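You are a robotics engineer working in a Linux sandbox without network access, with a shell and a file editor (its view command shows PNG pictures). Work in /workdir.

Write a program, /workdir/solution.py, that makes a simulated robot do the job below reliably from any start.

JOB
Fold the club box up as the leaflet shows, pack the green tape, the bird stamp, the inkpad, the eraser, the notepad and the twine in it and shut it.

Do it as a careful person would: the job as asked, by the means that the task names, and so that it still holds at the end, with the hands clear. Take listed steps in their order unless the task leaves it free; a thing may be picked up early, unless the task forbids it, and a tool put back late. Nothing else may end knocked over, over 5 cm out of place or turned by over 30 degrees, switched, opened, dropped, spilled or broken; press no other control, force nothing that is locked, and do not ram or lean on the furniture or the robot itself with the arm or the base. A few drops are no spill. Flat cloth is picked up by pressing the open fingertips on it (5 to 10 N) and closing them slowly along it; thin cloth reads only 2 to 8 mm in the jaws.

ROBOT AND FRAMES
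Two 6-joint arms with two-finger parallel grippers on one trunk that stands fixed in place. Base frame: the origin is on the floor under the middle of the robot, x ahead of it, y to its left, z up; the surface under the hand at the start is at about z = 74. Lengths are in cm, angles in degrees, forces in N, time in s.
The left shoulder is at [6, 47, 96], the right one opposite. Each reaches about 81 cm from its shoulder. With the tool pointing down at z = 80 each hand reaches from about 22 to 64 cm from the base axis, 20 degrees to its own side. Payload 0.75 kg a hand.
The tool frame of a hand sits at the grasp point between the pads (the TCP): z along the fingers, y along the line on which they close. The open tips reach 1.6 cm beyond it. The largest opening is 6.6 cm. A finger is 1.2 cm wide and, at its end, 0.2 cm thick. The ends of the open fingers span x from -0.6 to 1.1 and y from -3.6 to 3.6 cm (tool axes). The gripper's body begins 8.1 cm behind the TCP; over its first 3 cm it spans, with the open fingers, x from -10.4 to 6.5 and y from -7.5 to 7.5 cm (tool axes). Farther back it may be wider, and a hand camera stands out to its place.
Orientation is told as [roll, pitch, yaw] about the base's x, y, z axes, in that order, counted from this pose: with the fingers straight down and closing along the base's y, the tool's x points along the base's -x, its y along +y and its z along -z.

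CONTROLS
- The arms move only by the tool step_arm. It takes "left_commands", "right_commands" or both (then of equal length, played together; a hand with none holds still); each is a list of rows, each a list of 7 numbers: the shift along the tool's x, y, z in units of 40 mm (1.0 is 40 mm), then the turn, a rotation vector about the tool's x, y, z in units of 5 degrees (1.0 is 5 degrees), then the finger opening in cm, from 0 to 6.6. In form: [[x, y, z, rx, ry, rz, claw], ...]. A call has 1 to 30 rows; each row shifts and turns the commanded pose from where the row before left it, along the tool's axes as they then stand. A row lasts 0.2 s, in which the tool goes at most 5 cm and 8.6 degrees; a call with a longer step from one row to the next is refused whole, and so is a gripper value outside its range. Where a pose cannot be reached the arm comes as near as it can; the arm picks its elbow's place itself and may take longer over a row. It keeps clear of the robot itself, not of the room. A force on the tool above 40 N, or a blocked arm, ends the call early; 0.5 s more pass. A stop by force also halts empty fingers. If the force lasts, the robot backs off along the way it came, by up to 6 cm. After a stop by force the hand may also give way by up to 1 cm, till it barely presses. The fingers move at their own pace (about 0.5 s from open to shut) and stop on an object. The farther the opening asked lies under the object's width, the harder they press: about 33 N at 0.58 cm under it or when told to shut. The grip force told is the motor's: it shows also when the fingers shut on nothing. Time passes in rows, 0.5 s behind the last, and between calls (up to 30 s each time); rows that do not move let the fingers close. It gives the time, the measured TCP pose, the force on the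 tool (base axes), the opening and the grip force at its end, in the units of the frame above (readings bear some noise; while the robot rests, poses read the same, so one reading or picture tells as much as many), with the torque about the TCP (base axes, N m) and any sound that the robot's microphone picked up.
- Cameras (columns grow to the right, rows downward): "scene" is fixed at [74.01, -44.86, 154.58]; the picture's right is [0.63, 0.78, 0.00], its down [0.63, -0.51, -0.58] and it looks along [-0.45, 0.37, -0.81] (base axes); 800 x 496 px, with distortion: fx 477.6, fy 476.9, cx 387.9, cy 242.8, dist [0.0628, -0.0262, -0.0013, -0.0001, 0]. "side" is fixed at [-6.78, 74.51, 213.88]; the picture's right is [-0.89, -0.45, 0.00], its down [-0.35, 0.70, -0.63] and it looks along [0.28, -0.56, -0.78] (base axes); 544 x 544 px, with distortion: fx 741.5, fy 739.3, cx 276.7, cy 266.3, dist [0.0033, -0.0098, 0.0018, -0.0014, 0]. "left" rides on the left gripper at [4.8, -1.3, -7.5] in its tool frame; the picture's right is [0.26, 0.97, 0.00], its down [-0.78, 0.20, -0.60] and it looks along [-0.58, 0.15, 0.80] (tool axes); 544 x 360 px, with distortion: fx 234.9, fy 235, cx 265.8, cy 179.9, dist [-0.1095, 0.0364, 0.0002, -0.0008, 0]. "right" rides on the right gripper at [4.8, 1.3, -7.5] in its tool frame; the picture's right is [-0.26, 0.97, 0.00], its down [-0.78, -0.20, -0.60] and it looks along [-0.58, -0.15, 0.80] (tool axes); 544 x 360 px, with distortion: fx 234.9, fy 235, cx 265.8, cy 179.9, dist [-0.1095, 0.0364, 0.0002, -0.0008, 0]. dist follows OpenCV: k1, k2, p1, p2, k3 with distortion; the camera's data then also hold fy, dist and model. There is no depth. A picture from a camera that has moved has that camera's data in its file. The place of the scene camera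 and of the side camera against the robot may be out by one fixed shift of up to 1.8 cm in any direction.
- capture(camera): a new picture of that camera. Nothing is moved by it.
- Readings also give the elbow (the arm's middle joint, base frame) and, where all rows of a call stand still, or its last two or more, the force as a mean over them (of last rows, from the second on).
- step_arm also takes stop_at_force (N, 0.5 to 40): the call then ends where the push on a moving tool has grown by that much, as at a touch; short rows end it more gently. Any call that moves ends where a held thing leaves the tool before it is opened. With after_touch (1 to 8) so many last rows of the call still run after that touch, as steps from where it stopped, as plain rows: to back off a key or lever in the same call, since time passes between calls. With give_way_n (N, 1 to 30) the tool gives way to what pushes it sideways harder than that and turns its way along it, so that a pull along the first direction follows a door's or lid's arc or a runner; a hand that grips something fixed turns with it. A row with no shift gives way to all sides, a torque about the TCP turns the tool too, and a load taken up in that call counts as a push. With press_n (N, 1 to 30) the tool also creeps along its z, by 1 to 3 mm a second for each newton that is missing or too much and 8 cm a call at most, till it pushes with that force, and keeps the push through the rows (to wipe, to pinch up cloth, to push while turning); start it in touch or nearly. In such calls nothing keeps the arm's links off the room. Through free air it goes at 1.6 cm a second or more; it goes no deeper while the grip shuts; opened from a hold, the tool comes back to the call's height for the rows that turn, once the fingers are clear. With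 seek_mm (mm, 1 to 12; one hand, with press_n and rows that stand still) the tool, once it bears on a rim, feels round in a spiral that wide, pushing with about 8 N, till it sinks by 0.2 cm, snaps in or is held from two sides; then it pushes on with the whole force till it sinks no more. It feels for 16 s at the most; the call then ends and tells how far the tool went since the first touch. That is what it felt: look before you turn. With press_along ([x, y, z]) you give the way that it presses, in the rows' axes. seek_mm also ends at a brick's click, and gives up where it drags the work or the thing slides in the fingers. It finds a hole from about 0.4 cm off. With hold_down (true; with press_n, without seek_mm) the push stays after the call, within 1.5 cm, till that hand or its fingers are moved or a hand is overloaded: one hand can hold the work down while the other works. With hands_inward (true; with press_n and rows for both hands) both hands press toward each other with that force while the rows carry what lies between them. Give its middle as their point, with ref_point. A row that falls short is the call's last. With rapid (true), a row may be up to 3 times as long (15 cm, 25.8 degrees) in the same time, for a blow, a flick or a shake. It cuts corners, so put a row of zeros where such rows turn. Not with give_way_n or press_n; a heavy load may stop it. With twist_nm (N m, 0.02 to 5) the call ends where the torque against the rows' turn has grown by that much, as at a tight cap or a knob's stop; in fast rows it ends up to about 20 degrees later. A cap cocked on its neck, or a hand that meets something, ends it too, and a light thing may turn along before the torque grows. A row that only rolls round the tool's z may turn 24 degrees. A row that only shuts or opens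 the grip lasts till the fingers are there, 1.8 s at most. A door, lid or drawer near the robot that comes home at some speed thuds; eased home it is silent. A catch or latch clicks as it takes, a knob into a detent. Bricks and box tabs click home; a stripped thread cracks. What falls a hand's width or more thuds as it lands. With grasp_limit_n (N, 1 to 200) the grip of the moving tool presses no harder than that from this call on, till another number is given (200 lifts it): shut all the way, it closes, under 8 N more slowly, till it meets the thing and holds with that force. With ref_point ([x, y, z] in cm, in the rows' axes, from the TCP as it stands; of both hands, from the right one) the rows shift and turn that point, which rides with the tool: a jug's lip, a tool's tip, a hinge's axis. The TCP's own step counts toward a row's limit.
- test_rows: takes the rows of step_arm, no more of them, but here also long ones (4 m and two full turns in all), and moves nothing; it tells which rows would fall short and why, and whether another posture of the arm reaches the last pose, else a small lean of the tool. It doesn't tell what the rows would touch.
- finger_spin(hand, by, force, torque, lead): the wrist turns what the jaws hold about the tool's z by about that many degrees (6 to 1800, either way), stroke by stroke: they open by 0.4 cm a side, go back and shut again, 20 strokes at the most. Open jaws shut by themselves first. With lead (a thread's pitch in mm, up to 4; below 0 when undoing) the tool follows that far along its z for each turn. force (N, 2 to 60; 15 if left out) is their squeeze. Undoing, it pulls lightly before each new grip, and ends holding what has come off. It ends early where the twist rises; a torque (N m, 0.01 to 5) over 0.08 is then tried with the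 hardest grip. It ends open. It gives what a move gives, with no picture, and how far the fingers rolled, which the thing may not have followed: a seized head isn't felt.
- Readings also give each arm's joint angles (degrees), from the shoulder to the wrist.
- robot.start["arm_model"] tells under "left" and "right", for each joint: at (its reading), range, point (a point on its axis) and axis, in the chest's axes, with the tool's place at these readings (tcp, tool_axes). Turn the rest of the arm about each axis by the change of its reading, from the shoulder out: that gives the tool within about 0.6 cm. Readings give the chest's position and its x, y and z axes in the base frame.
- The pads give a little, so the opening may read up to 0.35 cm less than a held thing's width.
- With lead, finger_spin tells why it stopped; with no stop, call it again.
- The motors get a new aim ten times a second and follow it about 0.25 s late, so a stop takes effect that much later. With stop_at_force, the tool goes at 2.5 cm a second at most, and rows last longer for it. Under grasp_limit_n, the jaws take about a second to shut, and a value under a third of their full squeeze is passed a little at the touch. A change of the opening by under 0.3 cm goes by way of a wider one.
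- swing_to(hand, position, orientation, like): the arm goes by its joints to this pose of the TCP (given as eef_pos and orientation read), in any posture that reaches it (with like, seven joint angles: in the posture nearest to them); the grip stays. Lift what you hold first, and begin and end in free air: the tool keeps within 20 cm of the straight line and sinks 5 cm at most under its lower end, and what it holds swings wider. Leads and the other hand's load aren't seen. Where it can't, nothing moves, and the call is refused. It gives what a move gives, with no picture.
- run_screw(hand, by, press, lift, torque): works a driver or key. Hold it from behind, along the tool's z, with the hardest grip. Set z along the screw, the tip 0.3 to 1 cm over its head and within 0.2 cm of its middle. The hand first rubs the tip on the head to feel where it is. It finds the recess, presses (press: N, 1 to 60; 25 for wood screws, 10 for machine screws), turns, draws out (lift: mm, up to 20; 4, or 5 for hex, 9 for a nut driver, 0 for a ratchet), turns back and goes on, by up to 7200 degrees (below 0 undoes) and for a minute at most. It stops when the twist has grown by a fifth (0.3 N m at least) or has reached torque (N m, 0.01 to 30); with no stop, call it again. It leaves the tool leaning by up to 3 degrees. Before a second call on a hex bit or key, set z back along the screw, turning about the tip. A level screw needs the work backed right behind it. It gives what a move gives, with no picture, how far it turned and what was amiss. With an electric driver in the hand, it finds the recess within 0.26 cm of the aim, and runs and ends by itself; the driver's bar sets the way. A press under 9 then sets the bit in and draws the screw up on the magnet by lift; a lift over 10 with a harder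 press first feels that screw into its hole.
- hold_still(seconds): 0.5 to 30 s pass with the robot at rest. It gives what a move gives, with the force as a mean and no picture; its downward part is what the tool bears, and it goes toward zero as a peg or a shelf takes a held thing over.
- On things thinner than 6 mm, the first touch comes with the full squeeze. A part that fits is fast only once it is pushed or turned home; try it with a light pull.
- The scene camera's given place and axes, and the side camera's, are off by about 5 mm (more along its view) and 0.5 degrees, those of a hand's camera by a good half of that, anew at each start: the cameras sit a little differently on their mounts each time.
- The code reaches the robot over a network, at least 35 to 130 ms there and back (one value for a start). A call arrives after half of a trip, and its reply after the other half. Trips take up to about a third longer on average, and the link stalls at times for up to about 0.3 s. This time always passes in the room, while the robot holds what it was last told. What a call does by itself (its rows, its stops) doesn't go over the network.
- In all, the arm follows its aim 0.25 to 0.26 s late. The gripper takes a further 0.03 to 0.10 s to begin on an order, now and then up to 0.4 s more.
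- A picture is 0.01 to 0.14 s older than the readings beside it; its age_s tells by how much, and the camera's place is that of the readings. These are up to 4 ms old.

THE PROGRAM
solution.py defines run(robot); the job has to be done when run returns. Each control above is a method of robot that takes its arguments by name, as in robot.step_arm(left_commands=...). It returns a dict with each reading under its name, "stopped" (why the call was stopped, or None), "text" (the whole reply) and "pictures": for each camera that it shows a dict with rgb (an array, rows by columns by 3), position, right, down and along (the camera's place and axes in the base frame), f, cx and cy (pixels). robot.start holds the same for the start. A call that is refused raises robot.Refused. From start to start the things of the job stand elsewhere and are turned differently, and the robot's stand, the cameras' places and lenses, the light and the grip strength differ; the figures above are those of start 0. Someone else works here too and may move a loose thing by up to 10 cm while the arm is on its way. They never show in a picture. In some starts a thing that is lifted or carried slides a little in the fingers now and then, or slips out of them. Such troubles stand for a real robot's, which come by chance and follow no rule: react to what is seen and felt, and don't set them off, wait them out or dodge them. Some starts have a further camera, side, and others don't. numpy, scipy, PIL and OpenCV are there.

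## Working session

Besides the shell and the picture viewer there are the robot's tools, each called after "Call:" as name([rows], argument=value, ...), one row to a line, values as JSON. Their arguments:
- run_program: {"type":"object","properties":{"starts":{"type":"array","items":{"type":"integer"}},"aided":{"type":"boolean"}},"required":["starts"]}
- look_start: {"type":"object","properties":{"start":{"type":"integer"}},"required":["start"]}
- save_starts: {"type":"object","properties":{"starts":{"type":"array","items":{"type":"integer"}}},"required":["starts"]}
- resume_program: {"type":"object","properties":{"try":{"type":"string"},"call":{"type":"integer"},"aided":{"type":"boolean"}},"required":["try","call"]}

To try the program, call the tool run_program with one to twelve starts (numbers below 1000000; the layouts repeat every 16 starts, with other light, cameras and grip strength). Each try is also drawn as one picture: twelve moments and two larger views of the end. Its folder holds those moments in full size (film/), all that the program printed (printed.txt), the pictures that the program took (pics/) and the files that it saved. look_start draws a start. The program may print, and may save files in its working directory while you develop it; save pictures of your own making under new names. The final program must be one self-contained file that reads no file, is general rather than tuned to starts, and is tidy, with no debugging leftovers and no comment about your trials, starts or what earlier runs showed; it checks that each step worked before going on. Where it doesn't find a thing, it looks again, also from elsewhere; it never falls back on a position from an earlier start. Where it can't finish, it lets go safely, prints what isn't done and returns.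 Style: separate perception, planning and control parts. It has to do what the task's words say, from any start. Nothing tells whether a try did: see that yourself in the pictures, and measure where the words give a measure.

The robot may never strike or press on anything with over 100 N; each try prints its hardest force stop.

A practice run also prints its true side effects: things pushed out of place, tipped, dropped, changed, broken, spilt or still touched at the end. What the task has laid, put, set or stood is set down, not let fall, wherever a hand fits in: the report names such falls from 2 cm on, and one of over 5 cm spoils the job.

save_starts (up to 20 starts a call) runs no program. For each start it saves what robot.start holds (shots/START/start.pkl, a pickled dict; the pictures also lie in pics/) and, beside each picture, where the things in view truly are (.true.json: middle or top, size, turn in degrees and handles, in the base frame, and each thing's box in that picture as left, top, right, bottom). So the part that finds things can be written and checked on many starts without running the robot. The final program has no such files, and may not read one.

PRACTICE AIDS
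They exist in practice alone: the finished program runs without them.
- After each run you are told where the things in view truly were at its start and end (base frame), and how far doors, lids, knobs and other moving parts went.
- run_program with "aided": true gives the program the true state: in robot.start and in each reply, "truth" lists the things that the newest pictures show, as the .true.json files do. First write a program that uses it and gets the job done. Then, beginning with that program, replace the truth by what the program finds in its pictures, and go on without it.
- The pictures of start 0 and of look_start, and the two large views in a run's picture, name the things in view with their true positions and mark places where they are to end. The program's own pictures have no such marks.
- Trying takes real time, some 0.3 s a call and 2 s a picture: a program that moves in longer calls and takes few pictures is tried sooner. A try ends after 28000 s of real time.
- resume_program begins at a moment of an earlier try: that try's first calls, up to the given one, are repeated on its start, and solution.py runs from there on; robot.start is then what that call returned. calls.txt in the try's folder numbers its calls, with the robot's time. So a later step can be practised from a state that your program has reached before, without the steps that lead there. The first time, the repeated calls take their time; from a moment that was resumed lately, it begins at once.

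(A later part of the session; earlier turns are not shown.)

```bash
cd /workdir/lib; cat fold.py
```

```text
from pack import *

SET_SHARE = 0.6


def by_finger(point, R, opening, side):
    """The pose that puts the tip of the finger on this side of the tool's y at a point."""
    return pose(point, R) @ pose((0, -side * opening / 2, 0))


def axes(x, z):
    return np.stack([x, np.cross(z, x), z], 1)


def flat_grasp(point, heading, facing):
    """A pose that pinches the flat blank: fingers pointing along heading, tool y up (facing 1) or down."""
    along = turn(Z, heading) @ X
    return pose((*point, CARD / 2), axes(np.cross(facing * Z, along), along))


def set_angle(held):
    """The angle at which a crease comes to rest after it has been held at another."""
    return 0.635 * (held - 12)


def polar(radius, degrees):
    return vec(radius * np.cos(np.radians(degrees)), 0, radius * np.sin(np.radians(degrees)))


def steps(first, last, size):
    return np.linspace(first, last, int(np.ceil(abs(last - first) / size)) + 1)


class Folder:
    """The hand movements that fold the box."""

    def __init__(self, world, mover, watcher, planner):
        self.world, self.mover, self.watcher, self.planner = world, mover, watcher, planner

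    def on_box(self, point, R):
        return self.world.box @ pose(point, R)

    def travel(self, hand, target, grip=None, height=7.0):
        """Up, across and down to a pose."""
        start = self.mover.aimed(hand)
        if grip is not None and grip < self.mover.arms[hand].grip - 1:
            self.mover.set_grip(hand, grip)
        level = max(TABLE + height, min(start[2, 3], target[2, 3]))
        way = [pose((*T[:2, 3], max(level, T[2, 3])), T[:3, :3]) for T in (start, target)]
        self.mover.place(hand, [T for T, end in zip(way, (start, target)) if T[2, 3] > end[2, 3] + 0.2] + [target], grip)

    def rest(self, hand):
        self.mover.arms[hand].push = None
        start = self.mover.aimed(hand)
        if start[2, 3] < TABLE + 8:
            self.mover.move(hand, pose((*start[:2, 3], TABLE + 8), start[:3, :3]), free=True)
        self.mover.swing({hand: Watcher.REST[hand]}, OPEN)

    def rest_both(self):
        away = [hand for hand in HANDS if gap(self.mover.aimed(hand), Watcher.REST[hand])[0] > 2]
        for hand in sorted(away, key=lambda hand: -self.mover.aimed(hand)[2, 3]):
            self.rest(hand)

    def let_all_go(self):
        """Free the fingers from whatever they hold or press on."""
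        for hand, arm in self.mover.arms.items():
            arm.push, arm.aim = None, arm.q.copy()
            if self.mover.aimed(hand)[2, 3] < TABLE + 12:
                self.let_go(hand, min(OPEN, arm.width + 1.5))
        self.world.put(on_table(*self.world.box[:2, 3], yaw_of(self.world.box)))
        self.world.loosen(1.5, 6.0)

    def pin(self, hand, point, R, force=16.0, opening=SHUT, height=7.0, level=CARD):
        """Hold the card down on the table with the fingertips."""
        lowest = apply(pose(R=R), hand_points(opening))[:, 2].min()
        at = self.on_box((*point, level - lowest), R)
        self.travel(hand, pose(0.8 * Z) @ at, opening, height)
        self.mover.move(hand, at, speed=3)
        self.mover.press(hand, -force * Z)

    def slide(self, target):
        """Slide the flat blank to a pose, pressing on it with one hand, or with both where it is to turn."""
        world, mover = self.world, self.mover
        change = wrap(yaw_of(target) - yaw_of(world.box))
        if abs(change) > 3.5 and gap(world.box @ pose(BALANCE), target @ pose(BALANCE))[0] < 6:
            grips = {hand: (point, inward(hand, 20)) for hand, point in self.planner.turning_points(target).items()}
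        else:
            hand = "right" if world.box[1, 3] < 0 else "left"
            bearing = self.planner.bearing(hand, apply(world.box, BALANCE)[:2])
            grips, target = {hand: (BALANCE, aim(15, bearing, bearing))}, target @ about(BALANCE, Z, -change)
        mover.swing({hand: pose(apply(world.box, point) + 9 * Z, R) for hand, (point, R) in grips.items()})
        start = world.box
        self.watcher.look(cameras=grips)
        if gap(start, world.box)[0] > 2:
            return
        start = world.box
        for hand, (point, R) in grips.items():
            self.pin(hand, point[:2], start[:3, :3].T @ R, 9.0)
        beyond = target @ about(BALANCE, Z, 5.0 * np.sign(change) * (len(grips) - 1))
        distance, angle = gap(start, beyond)
        shares = np.linspace(0, 1, int(max(distance / 1.2, angle / 4)) + 2)[1:]
        boxes = [blend(start @ pose(BALANCE), beyond @ pose(BALANCE), t) @ pose(-BALANCE) for t in shares]
        held = {hand: apply(inverse(start), mover.aimed(hand)[:3, 3]) for hand in grips}
        mover.follow({hand: mover.joint_path(hand, [pose(apply(box, held[hand]), R) for box in boxes]) for hand, (_, R) in grips.items()})
        for hand in grips:
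            MARK(self, hand, "slid")
        world.put(target)
        world.loosen(1.0, 5.0)
        for hand in grips:
            mover.arms[hand].push = None
        mover.follow({hand: mover.joint_path(hand, mover.line(hand, [pose(9 * Z) @ mover.tip(hand)])) for hand in grips}, None, True)
        self.watcher.look(cameras=(*HANDS, "scene"))

    def pinch_up(self, hand, name, along, width, lean=0.0, squeeze=11.0, force=22.0, tilt=16.0):
        """Start a flat flap: one fingertip holds its parent down while the other lifts its edge."""
        mover, arm = self.mover, self.mover.arms[hand]
        crease = self.world.frames()[PANELS[name][0]] @ crease_frame(name) @ pose((0, along, 0))
        inner = -1 if crease[:3, 0] @ vec(-0.3, 1, 0) > 0 else 1

        def at(degrees, opening, x, lift=0.0):
            R = turn(-Y, degrees) @ turn(X, -toward * lean) @ turn(Z, 90 * inner) @ TOOL_DOWN
            return crease @ by_finger((x, 0, CARD / 2 + lift + 0.4 * np.sin(np.radians(lean))), R, opening, inner)
        toward = np.sign(crease[:3, 1] @ (self.world.kinematics[hand].shoulder - crease[:3, 3]))
        x = width + 0.35 - OPEN
        self.travel(hand, at(-2.2, OPEN, x, 0.8), OPEN)
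        mover.move(hand, at(-2.2, OPEN, x), speed=3)
        mover.press(hand, -force * Z)
        MARK(self, hand, "pressed")
        mover.follow({hand: [arm.aim] * 5}, {hand: SHUT}, grasp_limit_n=squeeze)
        MARK(self, hand, "squeezed")
        opening = arm.width
        x = apply(inverse(crease) @ mover.tip(hand), (0, inner * opening / 2, 0))[0]
        mover.move(hand, [at(a, opening - 0.15 * (a / 17) ** 2, x) for a in steps(0, tilt, 2.4)], spin=12)
        mover.wait(1.5)
        MARK(self, hand, "lifted")
        held = arm.width > opening - 0.5
        arm.push = None
        mover.move(hand, at(tilt, arm.width, x, 0.5))
        mover.move(hand, at(0, OPEN, x, 5), OPEN, free=True, grasp_limit_n=200)
        return held

    def pushed(self, hand, name, sides=(1, -1)):
        """The angle to which the fingers now push a panel, by the arm's readings."""
        arm = self.mover.arms[hand]
        T = inverse(self.world.frames()[PANELS[name][0]]) @ self.mover.tip(hand)
        return max(pushed_angle(name, apply(T, finger_points(arm.width, side)), 100) for side in sides)

    def sweep_way(self, hand, name, along, width, skew=0.0, lean=42.0, opening=4.0):
        """The poses in which a fingertip lies behind a flap, by the flap's angle.

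        With a skew, the finger comes in from the flap's end, which then lies at along."""
        crease = self.world.frames()[PANELS[name][0]] @ crease_frame(name) @ pose((0, along, 0))
        outward = turn(Z, skew) @ X
        R = crease[:3, :3] @ turn(Z, skew + 180) @ aim(lean, 0, 90 * SIDE[hand])

        def at(degrees, out=0.0, lift=0.0):
            inset = np.sin(np.radians(skew)) * np.interp(degrees, (5, 40), (1.3, 2.2))
            radius = width - (np.interp(degrees, (30, 90), (1.4, 1.0)) if skew else np.interp(degrees, (3, 30), (0.55, 0.8)))
            point = polar(radius, degrees) - inset * Y + out * outward + lift * Z
            point[2] += np.interp(degrees, (120, 170), (0, 0.3))
            return by_finger(apply(crease, point), R, opening, SIDE[hand])
        return at

    def slip_under(self, hand, at, out=1.25, opening=4.0):
        self.travel(hand, at(2, out + 0.45, 0.7), opening, 6)
        self.mover.move(hand, [at(2, out), at(2.4, 0.1)], speed=3)
        MARK(self, hand, "under")

    def sweep(self, hand, name, at, goal, first=2):
        """Fold a flap right over with the finger that lies under it, and hold it there."""
        mover = self.mover
        mover.move(hand, [at(a) for a in steps(first, goal, 9)[1:]], speed=4)
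        more = np.clip(goal - self.pushed(hand, name), 0, 6)
        MARK(self, hand, "over", self.pushed(hand, name))
        mover.move(hand, at(goal + more), speed=3)
        mover.wait(5)
        MARK(self, hand, "held", self.pushed(hand, name))
        mover.move(hand, [at(a) for a in steps(goal, 0.5 * goal, 12)[1:]] + [at(0.4 * goal, 2.0, 2.5)], speed=6)
        self.world.expect(name, set_angle(goal), 6)

    def fold_side(self, hand, goal):
        name = "side" + TAG[hand]
        if self.world.angles[name] < 5.5:
            self.pinch_up(hand, name, 0, 4.53)
            self.world.expect(name, 8, 4)
            self.watcher.look(name, cameras=(hand,))
        if self.world.angles[name] > 4:
            self.travel(hand, self.on_box((0, SIDE[hand] * 17, 7), inward(hand, 42)))
            self.pin_floor(OTHER[hand])
            way = self.sweep_way(hand, name, 0, 4.53)
            self.slip_under(hand, way)
            self.sweep(hand, name, way, goal)
            for ear in ("front ear", "back ear"):
                self.world.expect(ear + TAG[hand], -9, 5)

    def fold_ear(self, hand, end, goal=149.0, radius=3.5, height=2.3):
        """Pinch an ear from above, turn it right in about its crease, hold it and bring it back to square."""
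        mover, s = self.mover, SIDE[hand]
        name = ("front ear" if end < 0 else "back ear") + TAG[hand]
        angles = self.world.angles
        grasp = pose((end * (EAR_X + radius), s * (HALF_Y + height), CARD / 2), axes(-end * X, -s * Y))

        def at(degrees, back=0.0):
            return panel_frames(self.world.box, {**angles, name: degrees})[name] @ grasp @ pose((0, 0, -back))
        first, other = angles[name], OTHER[hand]
        self.pin(other, (11.5 if end < 0 else -9.5, -5 * s), inward(other, 32 if end < 0 else 25), 10)
        self.travel(hand, at(first, 3.5), 3.0, 9)
        mover.place(hand, at(first), speed=6)
        mover.set_grip(hand, SHUT)
        MARK(self, hand, "pinched")
        for part in np.array_split(steps(first, goal, 7.5)[1:], 3):
            mover.move(hand, [at(a) for a in part])
            MARK(self, hand, "turned", part[-1])
        mover.wait(5)
        MARK(self, hand, "held")
        mover.move(hand, [at(a) for a in steps(goal, SET_SHARE * goal, 7.5)[1:]])
        mover.set_grip(hand, 2.0)
        MARK(self, hand, "opened")
        mover.move(hand, at(SET_SHARE * goal, 5), free=True)
        self.world.expect(name, SET_SHARE * goal, 6)

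    def play(self, hand, keys, speed, **options):
        """Move through poses, each with its finger opening."""
        poses, openings, last = [], [], (self.mover.aimed(hand), self.mover.arms[hand].grip)
        for target, opening in keys:
            distance, angle = gap(last[0], target)
            count = int(np.ceil(max(distance / speed, angle / 35, abs(opening - last[1]) / 6, 0.01) / 0.2))
            for t in np.arange(1, count + 1) / count:
                poses.append(blend(last[0], target, t))
                openings.append(last[1] + t * (opening - last[1]))
            last = target, opening
        self.mover.follow({hand: self.mover.joint_path(hand, poses)}, {hand: openings}, **options)

    def pin_floor(self, hand, x=0.0, force=16.0):
        self.pin(hand, (x, 2.2 * SIDE[hand]), inward(hand, 28), force)

    def on_side(self, hand, x, height=2.3):
        """The pose that pinches the hand's own side wall from above."""
        s = SIDE[hand]
        return self.world.frames()["side" + TAG[hand]] @ pose((x, s * (HALF_Y + height), CARD / 2), axes(-X, -s * Y))

    def pinch(self, hand, grasp, opening=3.0, back=3.5, height=9.0):
        self.travel(hand, grasp @ pose((0, 0, -back)), opening, height)
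        self.mover.place(hand, grasp, speed=6)
        self.mover.set_grip(hand, SHUT)
        MARK(self, hand, "pinched")

    def let_go(self, hand, opening=2.0, back=5.0):
        self.mover.set_grip(hand, opening)
        self.mover.move(hand, self.mover.aimed(hand) @ pose((0, 0, -back)), free=True)

    def on_panel(self, name, grasp, box=None, **angles):
        """Where a pose, given in the flat blank, is carried by its panel."""
        return self.world.frames_at(self.world.box if box is None else box, {**self.world.angles, **angles})[name] @ grasp

    def raise_front(self, tip=33.0):
        """Tip the box up by a back ear, pinch the inner wall at its end, turn the front wall up and start its top."""
        mover, box = self.mover, self.world.box
        ear = flat_grasp((EAR_X + 3.4, HALF_Y + 2.2), -113, 1)
        wall = flat_grasp((-13.5, 7.4), -95, -1)
        boxes = [box @ about(vec(0, -HALF_Y - 0.2, 0), X, a) for a in steps(0, tip, 6)]

        def fold(*keys):
            for first, last in zip(keys, keys[1:]):
                count = int(abs(sum(last) - sum(first)) / 6) + 2
                way = [dict(zip(("front", "top", "inner"), key)) for key in np.linspace(first, last, count)[1:]]
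                mover.move("left", [self.on_panel("inner", wall, **angles) for angles in way])
                for name, angle in way[-1].items():
                    self.world.expect(name, angle, 7)
                MARK(self, "left", *last)
        self.pinch("right", self.on_panel("back ear+", ear))
        mover.move("right", [self.on_panel("back ear+", ear, b) for b in boxes], spin=20)
        self.world.put(boxes[-1])
        MARK(self, "right", "tipped")
        self.pinch("left", self.on_panel("inner", wall), 5.0, 4.5)
        fold([self.world.angles[name] for name in ("front", "top", "inner")], (45, 10, 10), (96, 12, 8), (96, 35, 3), (92, 62, 0))
        mover.wait(5)
        MARK(self, "left", "held")
        fold((92, 62, 0), (52, 30, 0))
        self.let_go("left", 3.0, 6.0)
        MARK(self, "left", "out")
        mover.move("right", [self.on_panel("back ear+", ear, b) for b in boxes[::-1]], spin=20)
        self.world.put(box)
        self.let_go("right")
        MARK(self, "right", "down")

    def roll_over(self, along=-5.0, lean=14):
        """Push the inner wall over the front ears and down, then press the double wall shut between the jaws."""
        def at(front, top, inner, off=0.0):
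            heading = front + top + inner
            radius = np.interp(heading, (200, 245), (3.3, 3.9))
            frame = panel_frames(np.eye(4), {"front": front, "top": top, "inner": inner})["inner"]
            point = apply(frame, (-HALF_X - WALL - WALL_TOP - radius, along, -off))
            point += (-0.3 * max(0, np.sin(np.radians(heading))), 0, 0.47 * np.sin(np.radians(lean)))
            opening = np.interp(heading, (120, 165), (0, 1)) * max(0, point[0] + 6.6)
            R = turn(-Y, np.interp(heading, (100, 160), (7, 0))) @ inward("right", lean, 90)
            return self.world.box @ by_finger(point, R, opening, -1), opening
        first = [self.world.angles[name] for name in ("front", "top", "inner")]
        self.pin("left", (8.5, 1.0), inward("left", 30), 18)
        self.travel("right", at(*first, 1.8)[0], SHUT, 12)
        keys = [(66, 42, 4, 0.3), (80, 58, 8), (84, 78, 12), (86, 88, 25), (87, 92, 40), (88, 94, 52), (89, 94, 62)]
        for key in [(*first, 0.6)] + [key for key in keys if sum(key) > sum(first)]:
            self.play("right", [at(*key)], 3.5 if len(key) > 3 else 3)
            MARK(self, "right", *key)
        self.mover.insist("right", *at(89, 94, 62), force=16)
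        MARK(self, "right", "low")
        self.rest("left")
        self.mover.set_grip("right", SHUT)
        self.mover.wait(1)
        MARK(self, "right", "shut")
        for name, angle in (("front", 89), ("top", 73), ("inner", 107)):
            self.world.expect(name, angle, 3)
        self.watcher.look(cameras=("left", "scene"), shift=0.9)

    def latch(self):
        """With the right hand round the double wall, press on its top till the tabs click into the floor."""
        mover, R = self.mover, inward("left", 32, -25)
        mover.set_grip("right", 1.0)
        self.travel("left", self.on_box((-5.25, 6, 5.8), R), SHUT, 10)
        mover.move("left", self.on_box((-5.25, 6, 4.95), R), speed=2)
        for force in (10, 17, 24):
            if mover.clicks < 2:
                mover.press("left", -force * Z)
                MARK(self, "left", "press", force)
        mover.set_grip("right", 2.5)
        self.rest("left")
        mover.move("right", mover.aimed("right") @ pose((0, 0, -7)), free=True)
        for name, angle in (("front", 90), ("top", 81), ("inner", 99), ("side+", 89), ("side-", 89), ("front ear+", 90), ("front ear-", 90)):
            self.world.expect(name, angle, 3)

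    def tray_grasp(self, hand, tipped):
        """A pinch on the hand's own side wall, with the tray tipped back about the back wall's crease."""
        point = apply(about(vec(HALF_X, 0, CARD / 2), Y, tipped), (0.3, SIDE[hand] * (HALF_Y + 0.05), 3.6))
        return self.on_box(point, turn(Y, 0.58 * tipped - 10) @ TOOL_DOWN) @ pose((0, 0, 0.7))

    def carry_tray(self, hand, target):
        """Slide the box along the table by the side wall that the hand holds."""
        self.world.put(target)
        self.mover.move(hand, self.tray_grasp(hand, 0), speed=6, spin=15)
        self.world.loosen(0.4, 3.0)
        MARK(self, hand, "carried")

    def shift_tray(self, target):
        self.pinch("right", self.tray_grasp("right", 0))
        self.carry_tray("right", target)
        self.let_go("right")

    def tip_tray(self, hand, first, last):
        self.mover.move(hand, [self.tray_grasp(hand, a) for a in steps(first, last, 6)[1:]], speed=5)
        MARK(self, hand, "tipped", last)

    def raise_back(self, goal=98.0):
        """Fold the back wall square to the floor, by standing the tray on it. The right hand keeps hold."""
        self.pin("left", (18.2, 3.0), aim(33, -94, 0), 22)
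        self.world.lying = "back"
        self.tip_tray("right", 0, 50)
        self.world.expect("back", 50, 5)
        self.tip_tray("right", 50, goal)
        self.world.expect("back", 90, 5)
        self.mover.wait(5)
        self.tip_tray("right", goal, 44)
        self.world.expect("back", 44, 7)

    def fold_flap(self, goal=140.0):
        """Lift the lid by tipping the tray, put a finger under its flap, pin the lid and fold the flap over."""
        grasp, box = self.tray_grasp("left", self.world.angles["back"]), self.world.box

        def lifted(degrees):
            return about(apply(box, (HALF_X, 0, 0)), box[:3, 1], -degrees) @ grasp
        way = self.sweep_way("right", "flap", -7.5, 3.7, -70)
        self.travel("right", way(2, 3.0, 6), 4.0)
        self.pinch("left", grasp, height=13)
        self.mover.move("left", [lifted(6), lifted(12)], speed=4, spin=15)
        MARK(self, "left", "lifted")
        self.slip_under("right", way, 2.4)
        self.mover.move("left", [lifted(6), lifted(1)], speed=4, spin=15)
        self.let_go("left", 3.0)
        MARK(self, "left", "off")
        self.pin("left", (14.2, 3.0), inward("left", 28), 22, height=13)
        MARK(self, "left", "pinned")
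        self.world.expect("flap", 14, 6)
        self.watcher.look("flap", cameras=(*HANDS, "scene"))
        self.sweep("right", "flap", self.sweep_way("right", "flap", -7.5, 3.7, -70), goal, 14)

    def fold_wing(self, hand, goal=151.0):
        name, along = "wing" + TAG[hand], -SIDE[hand] * 16.3
        self.pinch_up(hand, name, along, 3.76, 16)
        self.travel(hand, self.on_box((16, SIDE[hand] * 17, 7), inward(hand, 42)))
        self.pin(OTHER[hand], (14.5, -SIDE[hand] * 3.5), inward(OTHER[hand], 25))
        way = self.sweep_way(hand, name, along, 3.76)
        self.slip_under(hand, way)
        self.sweep(hand, name, way, goal)

    def set_down(self, hand):
        """Tip the tray forward onto its floor again, and keep hold of it."""
        first = self.world.angles["back"]
        self.pinch(hand, self.tray_grasp(hand, first))
        self.tip_tray(hand, first, -4)
        self.world.lying = "floor"
        self.world.expect("back", first, 8)

    def against(self, name, point, R, off=0.0, **angles):
        """The pose in which the shut fingers touch a panel's outer face, their tip behind a point of it."""
        frame = self.on_panel(name, np.eye(4), **angles)
        local = pose((*point, 0), frame[:3, :3].T @ self.world.box[:3, :3] @ R)
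        fingers = apply(local, np.vstack([finger_points(SHUT, side) for side in (1, -1)]))
        local[2, 3] -= fingers[inside(OUTLINES[name], fingers), 2].max() + off
        return frame @ local

    def on_lid(self, total, slant, opening=SHUT, flap=None, off=0.0):
        """The right hand's pose and opening with its rear fingertip on the lid, which has turned so far in all.

        The jaws' line slants against the lid. With a flap angle, the front finger folds the flap so far."""
        behind = np.interp(total, (70, 130), (3.2, 3.8))
        if flap is not None:
            opening = behind * np.sin(np.radians(flap)) / np.sin(np.radians(flap - slant))
        lid = panel_frames(np.eye(4), {"back": min(total, 90), "lid": max(total - 90, 0)})["lid"]
        R = turn(Y, 180 - total - slant) @ inward("right", np.interp(total, (45, 130, 143, 152), (50, 32, 30, 16)), 90)
        point = (HALF_X + WALL + LID + CARD / 2 - behind, np.interp(total, (70, 130), (-6.5, -1.0)), 0)
        local = by_finger(point, lid[:3, :3].T @ R, opening, -1)
        fingers = apply(local, np.vstack([finger_points(opening, side) for side in ((1, -1) if opening < 1 else (-1,))]))
        local[2, 3] -= fingers[inside(OUTLINES["lid"], fingers), 2].max() + off
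        return self.world.box @ lid @ local, opening

    def close_lid(self):
        mover, first, flap = self.mover, self.world.angles["back"], self.world.angles["flap"]

        def push(*keys):
            self.play("right", [self.on_lid(*key) for key in keys], 4)
            self.world.expect("back", min(keys[-1][0], 90), 5)
            self.world.expect("lid", max(keys[-1][0] - 90, 0), 5)
            MARK(self, "right", *keys[-1])
        self.pinch("left", self.on_box((-5.33, 7.3, 3.5), inward("left", 40, -90)), 2.6, 3.5)
        mover.press("left", -8 * Z)
        way = [(total, 180 - total - np.interp(total, (45, 90, 135), (14, 26, 48))) for total in steps(first, 136, 8)]
        self.travel("right", pose(4 * Z) @ self.on_lid(*way[0], off=1.5)[0], SHUT, 15)
        mover.place("right", self.on_lid(*way[0], off=1.0)[0], speed=6)
        MARK(self, "right", "ready")
        push(*way)
        push((137, -8, 3.0), (138, -8, 6.0))
        push((140, 14, 6.0), (142, 35, 6.0))
        push((144, 36, None, 98))
        mover.arms["left"].push = None
        self.let_go("left", 1.8, 6)
        MARK(self, "left", "off")
        self.rest("left")
        push((151, 36, None, 109))
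        push((157, 36, None, 112))
        push((162, 31, None, 113))
        push((166, 22, None, 112))
        push((170, 2, 4.2), (172, -4, 4.2))
        push((176, -2, 3.2))
        push((181, 0, 3.2))
        push((180, 0, 3.2, None, 4))
```

```bash
cd /workdir/lib; cat job.py pack.py watch.py rig.py dev.py
```

```text
from fold import *

# ---------------------------------------------------------------------------------------------
# The job
# ---------------------------------------------------------------------------------------------


class Job:
    """The leaflet's steps in their order, each checked in pictures and tried again if need be."""

    def __init__(self, robot):
        self.world = World(robot.start)
        self.mover = Mover(robot, self.world, robot.start)
        self.watcher = Watcher(self.world, self.mover, robot.start)

    def steps(self):
        return [("finding the box and the things", self.survey),
                ("laying the blank out", self.lay_out),
                ("folding the sides", self.fold_sides),
                ("folding the ears", self.fold_ears),
                ("raising the front wall", self.raise_front),
                ("rolling the front wall over", self.roll_over),
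                ("folding the back wall", self.fold_back),
                ("folding the lid's flap", self.fold_flap),
                ("folding the lid's wings", self.fold_wings),
                ("setting the box on its floor", self.set_down),
                ("packing the things", self.pack),
                ("shutting the lid", self.shut)]

    def angle(self, name):
        return self.world.angles[name]

    def is_at(self, goal, distance=1.0, angle=3.0):
        apart = gap(self.world.box, goal)
        return apart[0] < distance and apart[1] < angle

    def repeat(self, action, done, creases=(), tries=3):
        """Do something till the pictures show that it is done."""
        for attempt in range(tries):
            if done():
                return
            try:
                action(attempt)
            except Trouble as trouble:
                print(trouble)
                MARK(self, "trouble", trouble)
                self.folder.let_all_go()
            self.folder.rest_both()
            self.watcher.look(*creases)
        if not done():
            raise Trouble("it did not come out right in " + str(tries) + " tries")

    def survey(self):
        self.planner = Planner(self.world, self.watcher.things, self.watcher.survey())
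        self.packer = Packer(self.world, self.mover, self.watcher, self.planner)
        self.folder = Folder(self.world, self.mover, self.watcher, self.planner)
        self.folder.rest_both()

    def bring_to_place(self, distance, angle):
        for attempt in range(7):
            if self.planner.in_the_way():
                self.packer.clear_the_way()
            if self.is_at(self.planner.fold_pose, distance + 0.15 * attempt, angle + attempt):
                return
            if self.angle("side-") < 60:
                self.folder.slide(self.planner.box_way()[0])
            else:
                self.folder.shift_tray(self.planner.fold_pose)
                self.folder.rest_both()
                self.watcher.look()
        raise Trouble("the box could not be slid to where it is folded")

    def lay_out(self):
        self.bring_to_place(1.0, 4.0)
        self.watcher.calibrate()
        self.folder.rest_both()

    def fold_sides(self):
        for hand in ("right", "left"):
            name = "side" + TAG[hand]
            self.bring_to_place(1.6, 7)
            self.repeat(lambda attempt: self.folder.fold_side(hand, 143), lambda: self.angle(name) > 77, [name])

    def fold_ears(self):
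        for hand, end in (("left", -1), ("right", -1), ("right", 1), ("left", 1)):
            name = ("front ear" if end < 0 else "back ear") + TAG[hand]
            self.bring_to_place(1.6, 7)
            self.repeat(lambda attempt: self.folder.fold_ear(hand, end), lambda: self.angle(name) > 78, [name])

    def raise_front(self):
        self.bring_to_place(1.6, 7)
        self.repeat(lambda attempt: self.folder.raise_front(), lambda: self.angle("front") > 30 and self.angle("top") + self.angle("inner") > 22,
                    ["front", "top"])

    def roll_over(self):
        def roll(attempt):
            self.folder.roll_over()
            self.folder.latch()
        self.repeat(roll, lambda: self.mover.clicks >= 2, ["front", "top", "inner"], 2)

    def fold_back(self):
        def fold(attempt):
            self.folder.pinch("right", self.folder.tray_grasp("right", 0))
            self.folder.carry_tray("right", self.planner.tip_pose)
            self.watcher.look(cameras=(*HANDS, "scene"))
            self.folder.raise_back()
            self.folder.let_go("right", 3.0)
        self.packer.clear_the_way()
        self.repeat(fold, lambda: self.angle("back") > 35, ["back"], 1)

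    def fold_flap(self):
        self.repeat(lambda attempt: self.folder.fold_flap(), lambda: self.angle("flap") > 55, ["flap"], 2)

    def fold_wings(self):
        for hand in ("right", "left"):
            name = "wing" + TAG[hand]
            self.repeat(lambda attempt: self.folder.fold_wing(hand), lambda: self.angle(name) > 83, [name], 2)

    def set_down(self):
        def down(attempt):
            self.folder.set_down("right")
            self.folder.carry_tray("right", self.planner.pack_pose)
            self.folder.let_go("right")
        self.repeat(down, lambda: self.world.lying == "floor", ["back"], 1)

    def pack(self):
        for thing in self.watcher.things:
            self.packer.pack(thing)

    def shut(self):
        self.repeat(lambda attempt: self.folder.close_lid(), lambda: self.angle("back") + self.angle("lid") > 172, ["lid", "back"], 1)
from collections import Counter
from watch import *


class Packer:
    """The hand movements that pick the things up and put them down."""
    HOVER = pose((0, 0, -7))

    def __init__(self, world, mover, watcher, planner):
        self.world, self.mover, self.watcher, self.planner = world, mover, watcher, planner
        self.tries = Counter()

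    def rest(self, hand):
        start = self.mover.aimed(hand)
        if gap(start, Watcher.REST[hand])[0] > 2:
            self.mover.move(hand, pose((*start[:2, 3], max(start[2, 3], TABLE + 10)), start[:3, :3]), free=True)
            self.mover.swing({hand: Watcher.REST[hand]}, OPEN)

    def hover(self, thing, grasp):
        """Bring the open fingers over a thing. Returns whether that was only a small move."""
        mover, hand = self.mover, grasp.hand
        target = holding(thing.place, grasp.heading, grasp.lean) @ self.HOVER
        distance, angle = gap(mover.aimed(hand), target)
        self.rest(OTHER[hand])
        if distance > 6 or angle > 60:
            start = mover.aimed(hand)
            if start[2, 3] < TABLE + 10:
                mover.move(hand, pose((*start[:2, 3], TABLE + 11), start[:3, :3]), free=True)
            mover.swing({hand: pose((*target[:2, 3], TABLE + 11), target[:3, :3])}, OPEN)
        mover.move(hand, target, free=True)
        return distance < 2.5 and angle < 50

    def approach(self, thing, plan):
        """Hover over a thing till it has been measured from there. Returns the transfer that plan gives."""
        measured = False
        for _ in range(8):
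            self.planner.set_obstacles(thing)
            transfer = plan(thing)
            if transfer is None:
                raise Trouble(f"the {thing.name} cannot be reached")
            MARK(self, "plan", thing.name, transfer)
            if self.hover(thing, transfer.grasp) and measured:
                return transfer
            measured = self.watcher.locate(thing, transfer.grasp.hand)
            if not measured:
                self.rest(transfer.grasp.hand)
                if not self.watcher.search(thing, self.watcher.pictures(), 0.55):
                    self.watcher.look_round_for(thing)
        raise Trouble(f"the {thing.name} could not be measured")

    def move_thing(self, thing, plan):
        """Pick a thing up and set it down where plan says; then see where it lies."""
        transfer = self.approach(thing, plan)
        mover, grasp, hand = self.mover, transfer.grasp, transfer.grasp.hand
        arm, way = mover.arms[hand], self.planner.carry_way(thing, transfer)
        try:
            mover.place(hand, holding(thing.place, grasp.heading, grasp.lean), grasp.opening, 7, 0.15)
            mover.set_grip(hand, SHUT)
            MARK(self, "gripped", thing.name, arm.width)
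            if arm.width < 1.0:
                raise Trouble(f"the {thing.name} was missed")
            mover.carrying = True
            mover.follow({hand: mover.joint_path(hand, mover.line(hand, way[:1], 6) + way[1:])}, free=True)
            if arm.width < 1.0:
                raise Trouble(f"the {thing.name} slipped out")
            mover.place(hand, way[-1], within=0.15)
            mover.move(hand, holding(transfer.place, transfer.heading, grasp.lean, -0.3 if transfer.slot else -0.45), speed=5)
            MARK(self, "down", thing.name, arm.width)
            mover.set_grip(hand, min(OPEN, arm.width + 1.0))
            thing.place = transfer.place
        except Trouble as trouble:
            print(trouble)
            thing.place = mover.tip(hand)[:2, 3]
            mover.set_grip(hand, min(OPEN, max(arm.width + 1.0, 3.0)))
        mover.carrying, thing.yaw = False, None
        mover.move(hand, pose(2 * Z) @ mover.aimed(hand) @ self.HOVER, free=True)
        mover.set_grip(hand, OPEN)
        if not self.watcher.locate(thing, hand):
            self.rest(hand)
            self.watcher.search(thing, self.watcher.pictures(), 0.55)

    def clear_the_way(self):
        """Set aside the things that lie where the box is to be folded, as far as that can be done."""
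        planner = self.planner
        while True:
            zone = planner.work_zone()
            things = [thing for thing in planner.in_the_way() if self.tries[thing.name] < 4]
            if not things:
                break
            thing = min(things, key=lambda thing: (self.tries[thing.name], planner.side_of(thing), -zone[TABLE_GRID.index(thing.place)]))
            self.tries[thing.name] += 1
            try:
                self.move_thing(thing, lambda thing: planner.to_parking(thing, zone))
            except Trouble as trouble:
                print(trouble)
                MARK(self, "trouble", trouble)
        for hand in HANDS:
            self.rest(hand)

    def pack(self, thing):
        """Put a thing into the box, by way of a handier spot where it cannot go there at once."""
        planner = self.planner

        def plan(thing):
            return planner.to_slot(thing) or planner.to_handier_spot(thing)
        for _ in range(5):
            self.move_thing(thing, plan)
            for hand in HANDS:
                self.rest(hand)
            self.watcher.look(cameras=HANDS, shift=0.2, yaw=1.0)
            if planner.is_packed(thing):
                return
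        raise Trouble(f"the {thing.name} could not be packed")
from motion import *


class Watcher:
    """Takes the pictures, from where they are needed, and keeps what is known up to date."""
    REST = {"left": pose((32, 20, TABLE + 14), aim(25, -70, -60)), "right": pose((33, -32, TABLE + 14), aim(20, 70, 55))}
    SURVEY = [(((30, 2, 13), aim(25, -65, -60)), ((33, -26, 13), aim(15, 60, 50))),
              (((27, 22, 16), aim(0, 0, 0)), ((27, -36, 16), aim(0, 0, 0))),
              (((43, 18, 14), aim(10, -20, 0)), ((44, -32, 14), aim(10, 20, 0))),
              (((34, 2, 10), aim(25, -70, 20)), ((36, -20, 10), aim(15, 60, -20)))]
    CLOSE_VIEWS = [(((-3, 10, 10), aim(30, -70, -60)), ((0, -12, 10), aim(10, 60, 0))),
                   (((-1, 8, 4), aim(35, -70, 0)), ((-2, -14, 5), aim(0, 0, 50))),
                   (((0, 12, 5), aim(12, -90, 0)), ((0, -11, 5), aim(0, 0, 0)))]

    def __init__(self, world, mover, start):
        self.world, self.mover, self.things = world, mover, make_things()
        self.fixed = [camera for camera in start["pictures"] if camera not in HANDS]
        self.first = [Picture(camera, data) for camera, data in start["pictures"].items()]
        for picture in self.first:
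            if picture.camera in HANDS:
                world.set_mount(picture.camera, picture, start)
                world.attach(picture, mover.arms[picture.camera].q)

    def pictures(self, *cameras):
        return [self.mover.picture(camera) for camera in cameras or (*HANDS, *self.fixed)]

    def survey(self):
        """Find the box and the things from several sides. Returns the heights of what stands on the table."""
        pictures = self.first
        found = self.world.find_box(pictures) > 0.6
        for views in self.SURVEY:
            self.mover.swing({hand: pose(vec(*p) + TABLE * Z, R) for hand, (p, R) in zip(HANDS, views)}, OPEN)
            new = self.pictures(*HANDS) if found and views is not self.SURVEY[1] else self.pictures()
            found = self.world.follow_box(new) > 0.6
            pictures = pictures + new
            MARK(self, "survey", found)
        if not found:
            raise Trouble("the box was not found")
        heights = height_map(self.world, pictures)
        level = ring_mean(np.float32(heights < 2.5), TABLE_GRID, 2.6, 4.5)[TABLE_GRID.index(SEARCH_GRID.xy)]
        self.ground = ramp(level, 0.3, 0.75) * ramp(-heights[TABLE_GRID.index(SEARCH_GRID.xy)], -16, -8)
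        for thing in self.things:
            if not self.search(thing, pictures):
                self.look_round_for(thing)
        return heights

    def vacant(self, thing, grid):
        """The cells that no other thing lies on."""
        cells = np.ones(grid.shape, bool)
        for other in self.things:
            if other is not thing and other.place is not None:
                cells &= np.linalg.norm(grid.xy - other.place, axis=2) > 1.8
        return cells

    def search(self, thing, pictures, least=0.4):
        """Look for a thing all over the table."""
        place, score = SEARCH_GRID.best(search_thing(self.world, thing, pictures)[0] * self.ground * self.vacant(thing, SEARCH_GRID))
        MARK(self, "search", thing.name, place, score)
        if score > least:
            thing.place, thing.yaw = place, None
        return score > least

    def look_round_for(self, thing):
        """Look for a thing from one place after another, above the open lid."""
        pictures = []
        for views in self.SURVEY:
            self.mover.swing({hand: pose((*p[:2], TABLE + 17), R) for hand, (p, R) in zip(HANDS, views)}, OPEN)
            pictures += self.pictures()
            if self.search(thing, pictures, 0.55) or (views is self.SURVEY[-1] and self.search(thing, pictures, 0.3)):
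                return self.mover.swing(self.REST)
        raise Trouble(f"the {thing.name} was not found")

    def locate(self, thing, hand):
        """Measure a thing's place and turn with the camera of a hand that hovers over it."""
        picture, grid = self.mover.picture(hand), Grid(thing.place - 13, thing.place + 13, 0.1)
        camera_pose = self.world.camera_pose(picture)
        score, clear = thing.likeness(picture, camera_pose, grid)
        score = cv2.GaussianBlur(score * (0.3 + 0.7 * clear), (0, 0), 2) * self.vacant(thing, grid)
        place, score = grid.best(score * (1 - np.linalg.norm(grid.xy - thing.place, axis=2) / 40))
        place, yaw, share = thing.fit_outline(picture, camera_pose, place)
        MARK(self, "locate", thing.name, place, yaw, score, share)
        seen = score > 0.25 and share > 0.35 and score + share > 1.0
        if seen:
            thing.place, thing.yaw = place, yaw
        return seen

    def track_things(self, pictures):
        """Notice things that are no longer where they were."""
        for thing in self.things:
            grid = Grid(thing.place - 14, thing.place + 14, 0.16)
            score, weight = search_thing(self.world, thing, pictures, grid)
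            place, best = grid.best(score * self.vacant(thing, grid) * self.ground[SEARCH_GRID.index(grid.xy)])
            here = grid.index(thing.place)
            if best > 0.6 and score[here] < 0.2 and weight[here] > 0.8 and np.linalg.norm(place - thing.place) > 2:
                thing.place, thing.yaw = place, None
                MARK(self, "moved", thing.name, place, best)

    def look(self, *creases, cameras=(), shift=0.4, yaw=1.5):
        """Measure the box anew; the creases named may have any angle."""
        world = self.world
        world.loosen(shift, yaw, {name: 1.5 for name, angle in world.angles.items() if abs(angle) > 2})
        pictures = self.pictures(*cameras)
        share = world.follow_box(pictures, creases)
        MARK(self, "look", share, creases)
        if not cameras:
            self.track_things(pictures)
        return share > 0.6

    def calibrate(self):
        """Look at the flat blank from close by, to learn where the fingertips truly are."""
        for views in self.CLOSE_VIEWS:
            self.mover.swing({hand: self.world.box @ pose(*view) for hand, view in zip(HANDS, views)}, OPEN)
            self.look(cameras=HANDS, shift=0.0, yaw=0.0)
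"""development harness for the whole job"""
from dev import *
from job import *
import geo, builtins
T0=time.time(); LIMIT=[900]
class Watchdog(BaseException): pass
SHORT={'green tape':'tape','bird stamp':'stamp'}
def fmt(x):
    if isinstance(x,Transfer): g=x.grasp; return '%s h%.0f l%d w%.1f o%.1f -> %s h%.0f %s'%(g.hand[0],g.heading,g.lean,g.width,g.opening,np.round(x.place,1),x.heading,x.slot or '')
    if isinstance(x,np.ndarray): return str(np.round(x,1))
    if isinstance(x,(float,np.floating)): return '%.2f'%x if abs(x)<10 else '%.0f'%x
    return str(SHORT.get(x,x) if isinstance(x,str) else x)
class TLink(Link):
    def __init__(s,robot,calls=0):
        super().__init__(robot,calls); s.T={t['name']:t for t in s.truth or []}
    def __getattr__(s,n):
        f=super().__getattr__(n)
        def g(**k):
            if time.time()-T0>LIMIT[0]: log('WATCHDOG'); raise Watchdog()
            r=f(**k)
            for t in r.get('truth') or []: s.T[t['name']]=t
            return r
        return g
Mover.__getstate__=lambda s:{k:v for k,v in s.__dict__.items() if k not in('robot','reading')}
Watcher.__getstate__=lambda s:{k:v for k,v in s.__dict__.items() if k not in('first',)}
class Rig:
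    def __init__(s,robot,resume=None,keep=True):
        s.keep=keep; s.last={}
        geo.HOOK[0]=s.mark; builtins.print_=print
        if resume:
            s.job,calls,T=pickle.load(open(ckfile(resume),'rb')); s.link=TLink(robot,calls); s.link.T={**T,**s.link.T}; s.job.mover.robot=s.link; s.job.mover.reading=robot.start
        else: s.link=TLink(robot); s.job=Job(s.link)
        s.W,s.M=s.job.world,s.job.mover
        old=s.job.watcher.pictures
        def pictures(*c):
            s.pics=old(*c); s.prior=pickle.dumps(s.W); return s.pics
        s.pictures=pictures; s.job.watcher.pictures=pictures
    def ck(s,name):
        del s.job.watcher.pictures; pickle.dump((s.job,s.link.calls,s.link.T),open(name+'.ck','wb')); s.job.watcher.pictures=s.pictures
        log('CK',name,s.link.calls,'t=%.0f'%s.link.last.get('time_s',0),'wall %.0f cpu %.0f'%(time.time()-T0,time.process_time()))
    def tang(s): return {SH[n[9:]]:t['now'] for n,t in s.link.T.items() if 'now' in t and n[9:] in SH}
    def mark(s,who,tag,*a):
        W=s.W; t=s.link.T.get('club box'); A=s.tang(); n=s.link.calls
        if tag in('look','survey'):
            d=[]
            if t and not t.get('tilt',0)>3: d=np.round([W.x[0]-t['centre'][0],W.x[1]-t['centre'][1],wrap(W.x[5]-t['yaw']-90)],1)
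            log(n,tag,''.join(p.camera[:2] for p in s.pics),fmt(a[0]),fmt(W.x[[0,1,5]]),'err',d,' '.join('%s:%.0f/%.0f'%(k,W.angles[k],A.get(k,-99)) for k in HINGES if (len(a)>1 and k in a[1]) or abs(W.angles[k]-A.get(k,W.angles[k]))>5))
            if s.keep: pickle.dump((s.prior,s.pics,a[1:],s.link.T),open('look%03d.pk'%n,'wb'))
        elif tag in HANDS:
            arm=s.M.arms[tag]; Bi=inverse(W.box); new={k:v for k,v in A.items() if abs(v-s.last.get(k,0))>2.5}; s.last.update(new)
            log(n,*map(fmt,a),tag[0],np.round((Bi@s.M.tip(tag))[:3,3],1),'F',(Bi[:3,:3]@arm.force).round().astype(int),'w',arm.width,'|',t and '%s %s %s'%(t['centre'][:2],t['yaw']+90,t['tilt'] or ''),' '.join('%s=%.0f'%kv for kv in new.items()))
        else:
            tr=s.link.T.get(a[0]) if a and isinstance(a[0],str) else None
            log(n,tag,*map(fmt,a),*(['|',tr['centre'],tr.get('yaw'),tr.get('tilt') or ''] if tr and tag!='plan' else []))
    def run(s,first,last):
        steps=s.job.steps()
        for i in range(first,last+1):
            try: steps[i][1]()
            except Trouble as e:
                A=s.tang(); g=lambda k:A.get(k,0); log('FAILED',steps[i][0],e,A)
                ok={2:min(g('side+'),g('side-'))>72,3:min(g(k) for k in HINGES if 'ear' in k)>75,4:g('front')>30,5:g('inner')>95,6:g('back')>30,7:g('flap')>50,8:min(g('wing+'),g('wing-'))>78}.get(i)
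                if not ok: raise
                for k,v in A.items(): s.W.expect(k,v,3)
                s.job.folder.rest_both(); s.job.watcher.look()
            s.ck('s%d'%i)
def ckfile(resume):
    import glob
    run,name=resume.split('/'); return '/workdir/runs/%s_start%d/%s.ck'%(run,startno(),name)
"""development harness: logging, checkpoints, overlays"""
import sys, os, pickle, time, traceback
from motion import *
from PIL import Image
np.set_printoptions(precision=2,suppress=True,linewidth=200)
SH={'left side':'side+','right side':'side-','left front ear':'front ear+','right front ear':'front ear-','left back ear':'back ear+','right back ear':'back ear-','front wall':'front','wall top':'top','inner wall':'inner','back wall':'back','lid':'lid','lid flap':'flap','left lid wing':'wing+','right lid wing':'wing-'}
def log(*a):
    with open('log.txt','a') as f: print(*[np.round(x,2) if isinstance(x,(float,np.floating)) else x for x in a],file=f)
def _gs(p): return {k:v for k,v in p.__dict__.items() if k in ('camera','rgb','height','width','f','centre','dist','stated','q','pose')}
def _ss(p,d): p.__dict__.update(d); p._measure_colours()
Picture.__getstate__=_gs; Picture.__setstate__=_ss
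def _wgs(w): return {k:v for k,v in w.__dict__.items() if k!='edges'}
World.__getstate__=_wgs
class Link:
    def __init__(s,robot,calls=0): s._r=robot; s.calls=calls; s.start=robot.start; s.Refused=robot.Refused; s.truth=robot.start.get('truth'); s.last=robot.start
    def __getattr__(s,n):
        if n.startswith('_'): raise AttributeError(n)
        def f(**k):
            s.calls+=1; r=getattr(s._r,n)(**k); s.truth=r.get('truth',s.truth)
            if 'time_s' in r: s.last=r
            if r.get('stopped') or any('out of reach' in key for key in r): log('   STOP',s.calls,[l[:260] for l in r['text'].split('\n') if 'stop' in l or 'reach' in l or 'note' in l])
            for key in r:
                if 'sound' in key or 'heard' in key or 'microphone' in key: log('   SOUND',key,r[key])
            return r
        return f
def tstr(link):
    o=[]
    for t in link.truth or []:
        if t['name']=='club box': o.append('box %s %s t%s'%(t['centre'],t['yaw'],t['tilt']))
        elif 'now' in t and abs(t['now'])>.4: o.append('%s=%.0f'%(SH.get(t['name'][9:],t['name']),t['now']))
    return ' '.join(o)
def tang(link): return {SH[t['name'][9:]]:t['now'] for t in link.truth or [] if 'now' in t and t['name'][9:] in SH}
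def overlay(W,p,e=None,k=1):
    im=p.rgb.copy()
    if k!=1: im=cv2.resize(im,None,fx=k,fy=k,interpolation=cv2.INTER_CUBIC)
    if e is None: e=Edges(p,W.camera_pose(p),W.frames()); e.found=e.visible=np.ones(len(e.pixels),bool)
    for u,f,v,s in zip(e.pixels,e.found,e.visible,e.silhouette):
        cv2.circle(im,(int((u[0]+.5)*k),int((u[1]+.5)*k)),1,((0,150,0) if s else (0,0,255)) if f else (255,0,0) if v else (120,120,120),-1)
    return im
def aim(tilt,az,yaz):
    a=np.radians(az); return turn([np.sin(a),-np.cos(a),0],tilt)@turn(Z,yaz)@TOOL_DOWN
class Dev:
    def __init__(s,robot,resume=None):
        if resume:
            s.W,arms,calls=pickle.load(open('/workdir/runs/%s.ck'%resume,'rb')); s.link=Link(robot,calls)
            s.M=Mover.__new__(Mover); s.M.robot,s.M.world,s.M.arms,s.M.reading=s.link,s.W,arms,robot.start; return
        s.link=Link(robot); st=robot.start; s.W=W=World(st); s.M=Mover(s.link,W,st)
        pics=[Picture(c,p) for c,p in st['pictures'].items()]
        for p in pics:
            if p.camera in HANDS: log('mount',W.set_mount(p.camera,p,st),W.shift[p.camera]); W.attach(p,s.M.arms[p.camera].q)
        t=[t for t in st['truth'] if t['name']=='club box'][0]; W.x[:2]=t['centre'][:2]; W.x[5]=t['yaw']+90
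        W.P[0,0]=W.P[1,1]=.05**2; W.P[5,5]=.3**2
        log('fit',W.update(pics),W.x[:6])
    def ck(s,name):
        pickle.dump((s.W,s.M.arms,s.link.calls),open(name+'.ck','wb')); log('CK',name,s.link.calls)
    def B(s,p,R=None): return s.W.box@pose(p,R)
    def st(s,h,tag=''):
        a=s.M.arms[h]; Bi=inverse(s.W.box)
        log(s.link.calls,tag,h[0],'tip',(Bi@s.M.tip(h))[:3,3],'F',Bi[:3,:3]@a.force,'w',a.width,'|',tstr(s.link))
    def look(s,*cams,fit=True):
        ps=[s.M.picture(c) for c in cams]
        pickle.dump((s.W,ps,s.link.truth),open('look%03d.pk'%s.link.calls,'wb'))
        if fit:
            q=s.W.update(ps); log(s.link.calls,'look',cams,q,s.W.x[:6],{k:round(v) for k,v in s.W.angles.items() if abs(v)>.5},'|',tstr(s.link))
        for i,p in enumerate(ps): Image.fromarray(overlay(s.W,p,s.W.edges[i]) if fit else p.rgb).save('o%03d_%s.png'%(s.link.calls,p.camera))
        return ps
def guard(f):
    def run(robot):
        try: f(robot)
        except BaseException: log("ERR",[(f.name,f.lineno) for f in traceback.extract_tb(sys.exc_info()[2])],traceback.format_exc().strip().split("\n")[-1][:300])
    return run
def startno(): return int(os.getcwd().split('start')[-1].split('_')[0].split('/')[0])
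def tbox(link):
    t=[t for t in link.truth or [] if t['name']=='club box']
    return t[0] if t else None
def record(d):
    """log command minus reading and joint torques after each follow"""
    M=d.M; old=M.follow; data=[]
    def follow(paths,*a,**k):
        old(paths,*a,**k)
        for h in paths:
            arm=M.arms[h]; T,J=arm.kinematics.jacobian(arm.q); r=M.reading
            tau=np.degrees(J[:3]).T@np.array(r[h+'_force'])/100+J[3:].T@np.array(r[h+'_ft_torque'])
            data.append((h,arm.command-arm.q,tau,arm.q.copy()))
        pickle.dump(data,open('stiff.pk','wb'))
    M.follow=follow
from shape import *
from scipy.spatial import cKDTree
def clear(W,hands,skip=()):
    """design check: hands = {name:(tip pose, opening)}"""
    out=[]; P={h:apply(T,hand_points(w)) for h,(T,w) in hands.items()}; F=W.frames()
    for h,p in P.items():
        T=hands[h][0]; wrist=apply(T,[-.6,0,-21.6]); nb=len(BODY_POINTS)
        plat=np.hypot(np.maximum(p[:,0]-17,0),np.maximum(p[:,2]-83.3,0)).min()
        ds={n:panel_distance(n,F[n],p).min() for n in NAMES if n not in skip}
        out.append('%s reach %.0f plat %.1f low %.2f body %.1f %s'%(h[0],np.linalg.norm(wrist-W.kinematics[h].shoulder),plat,p[:,2].min()-74,p[-nb:,2].min()-74,' '.join('%s:%.1f'%(n,v) for n,v in ds.items() if v<.8)))
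    if len(P)==2: out.append('hands %.1f'%cKDTree(P['left']).query(P['right'])[0].min())
    return ' | '.join(out)
```

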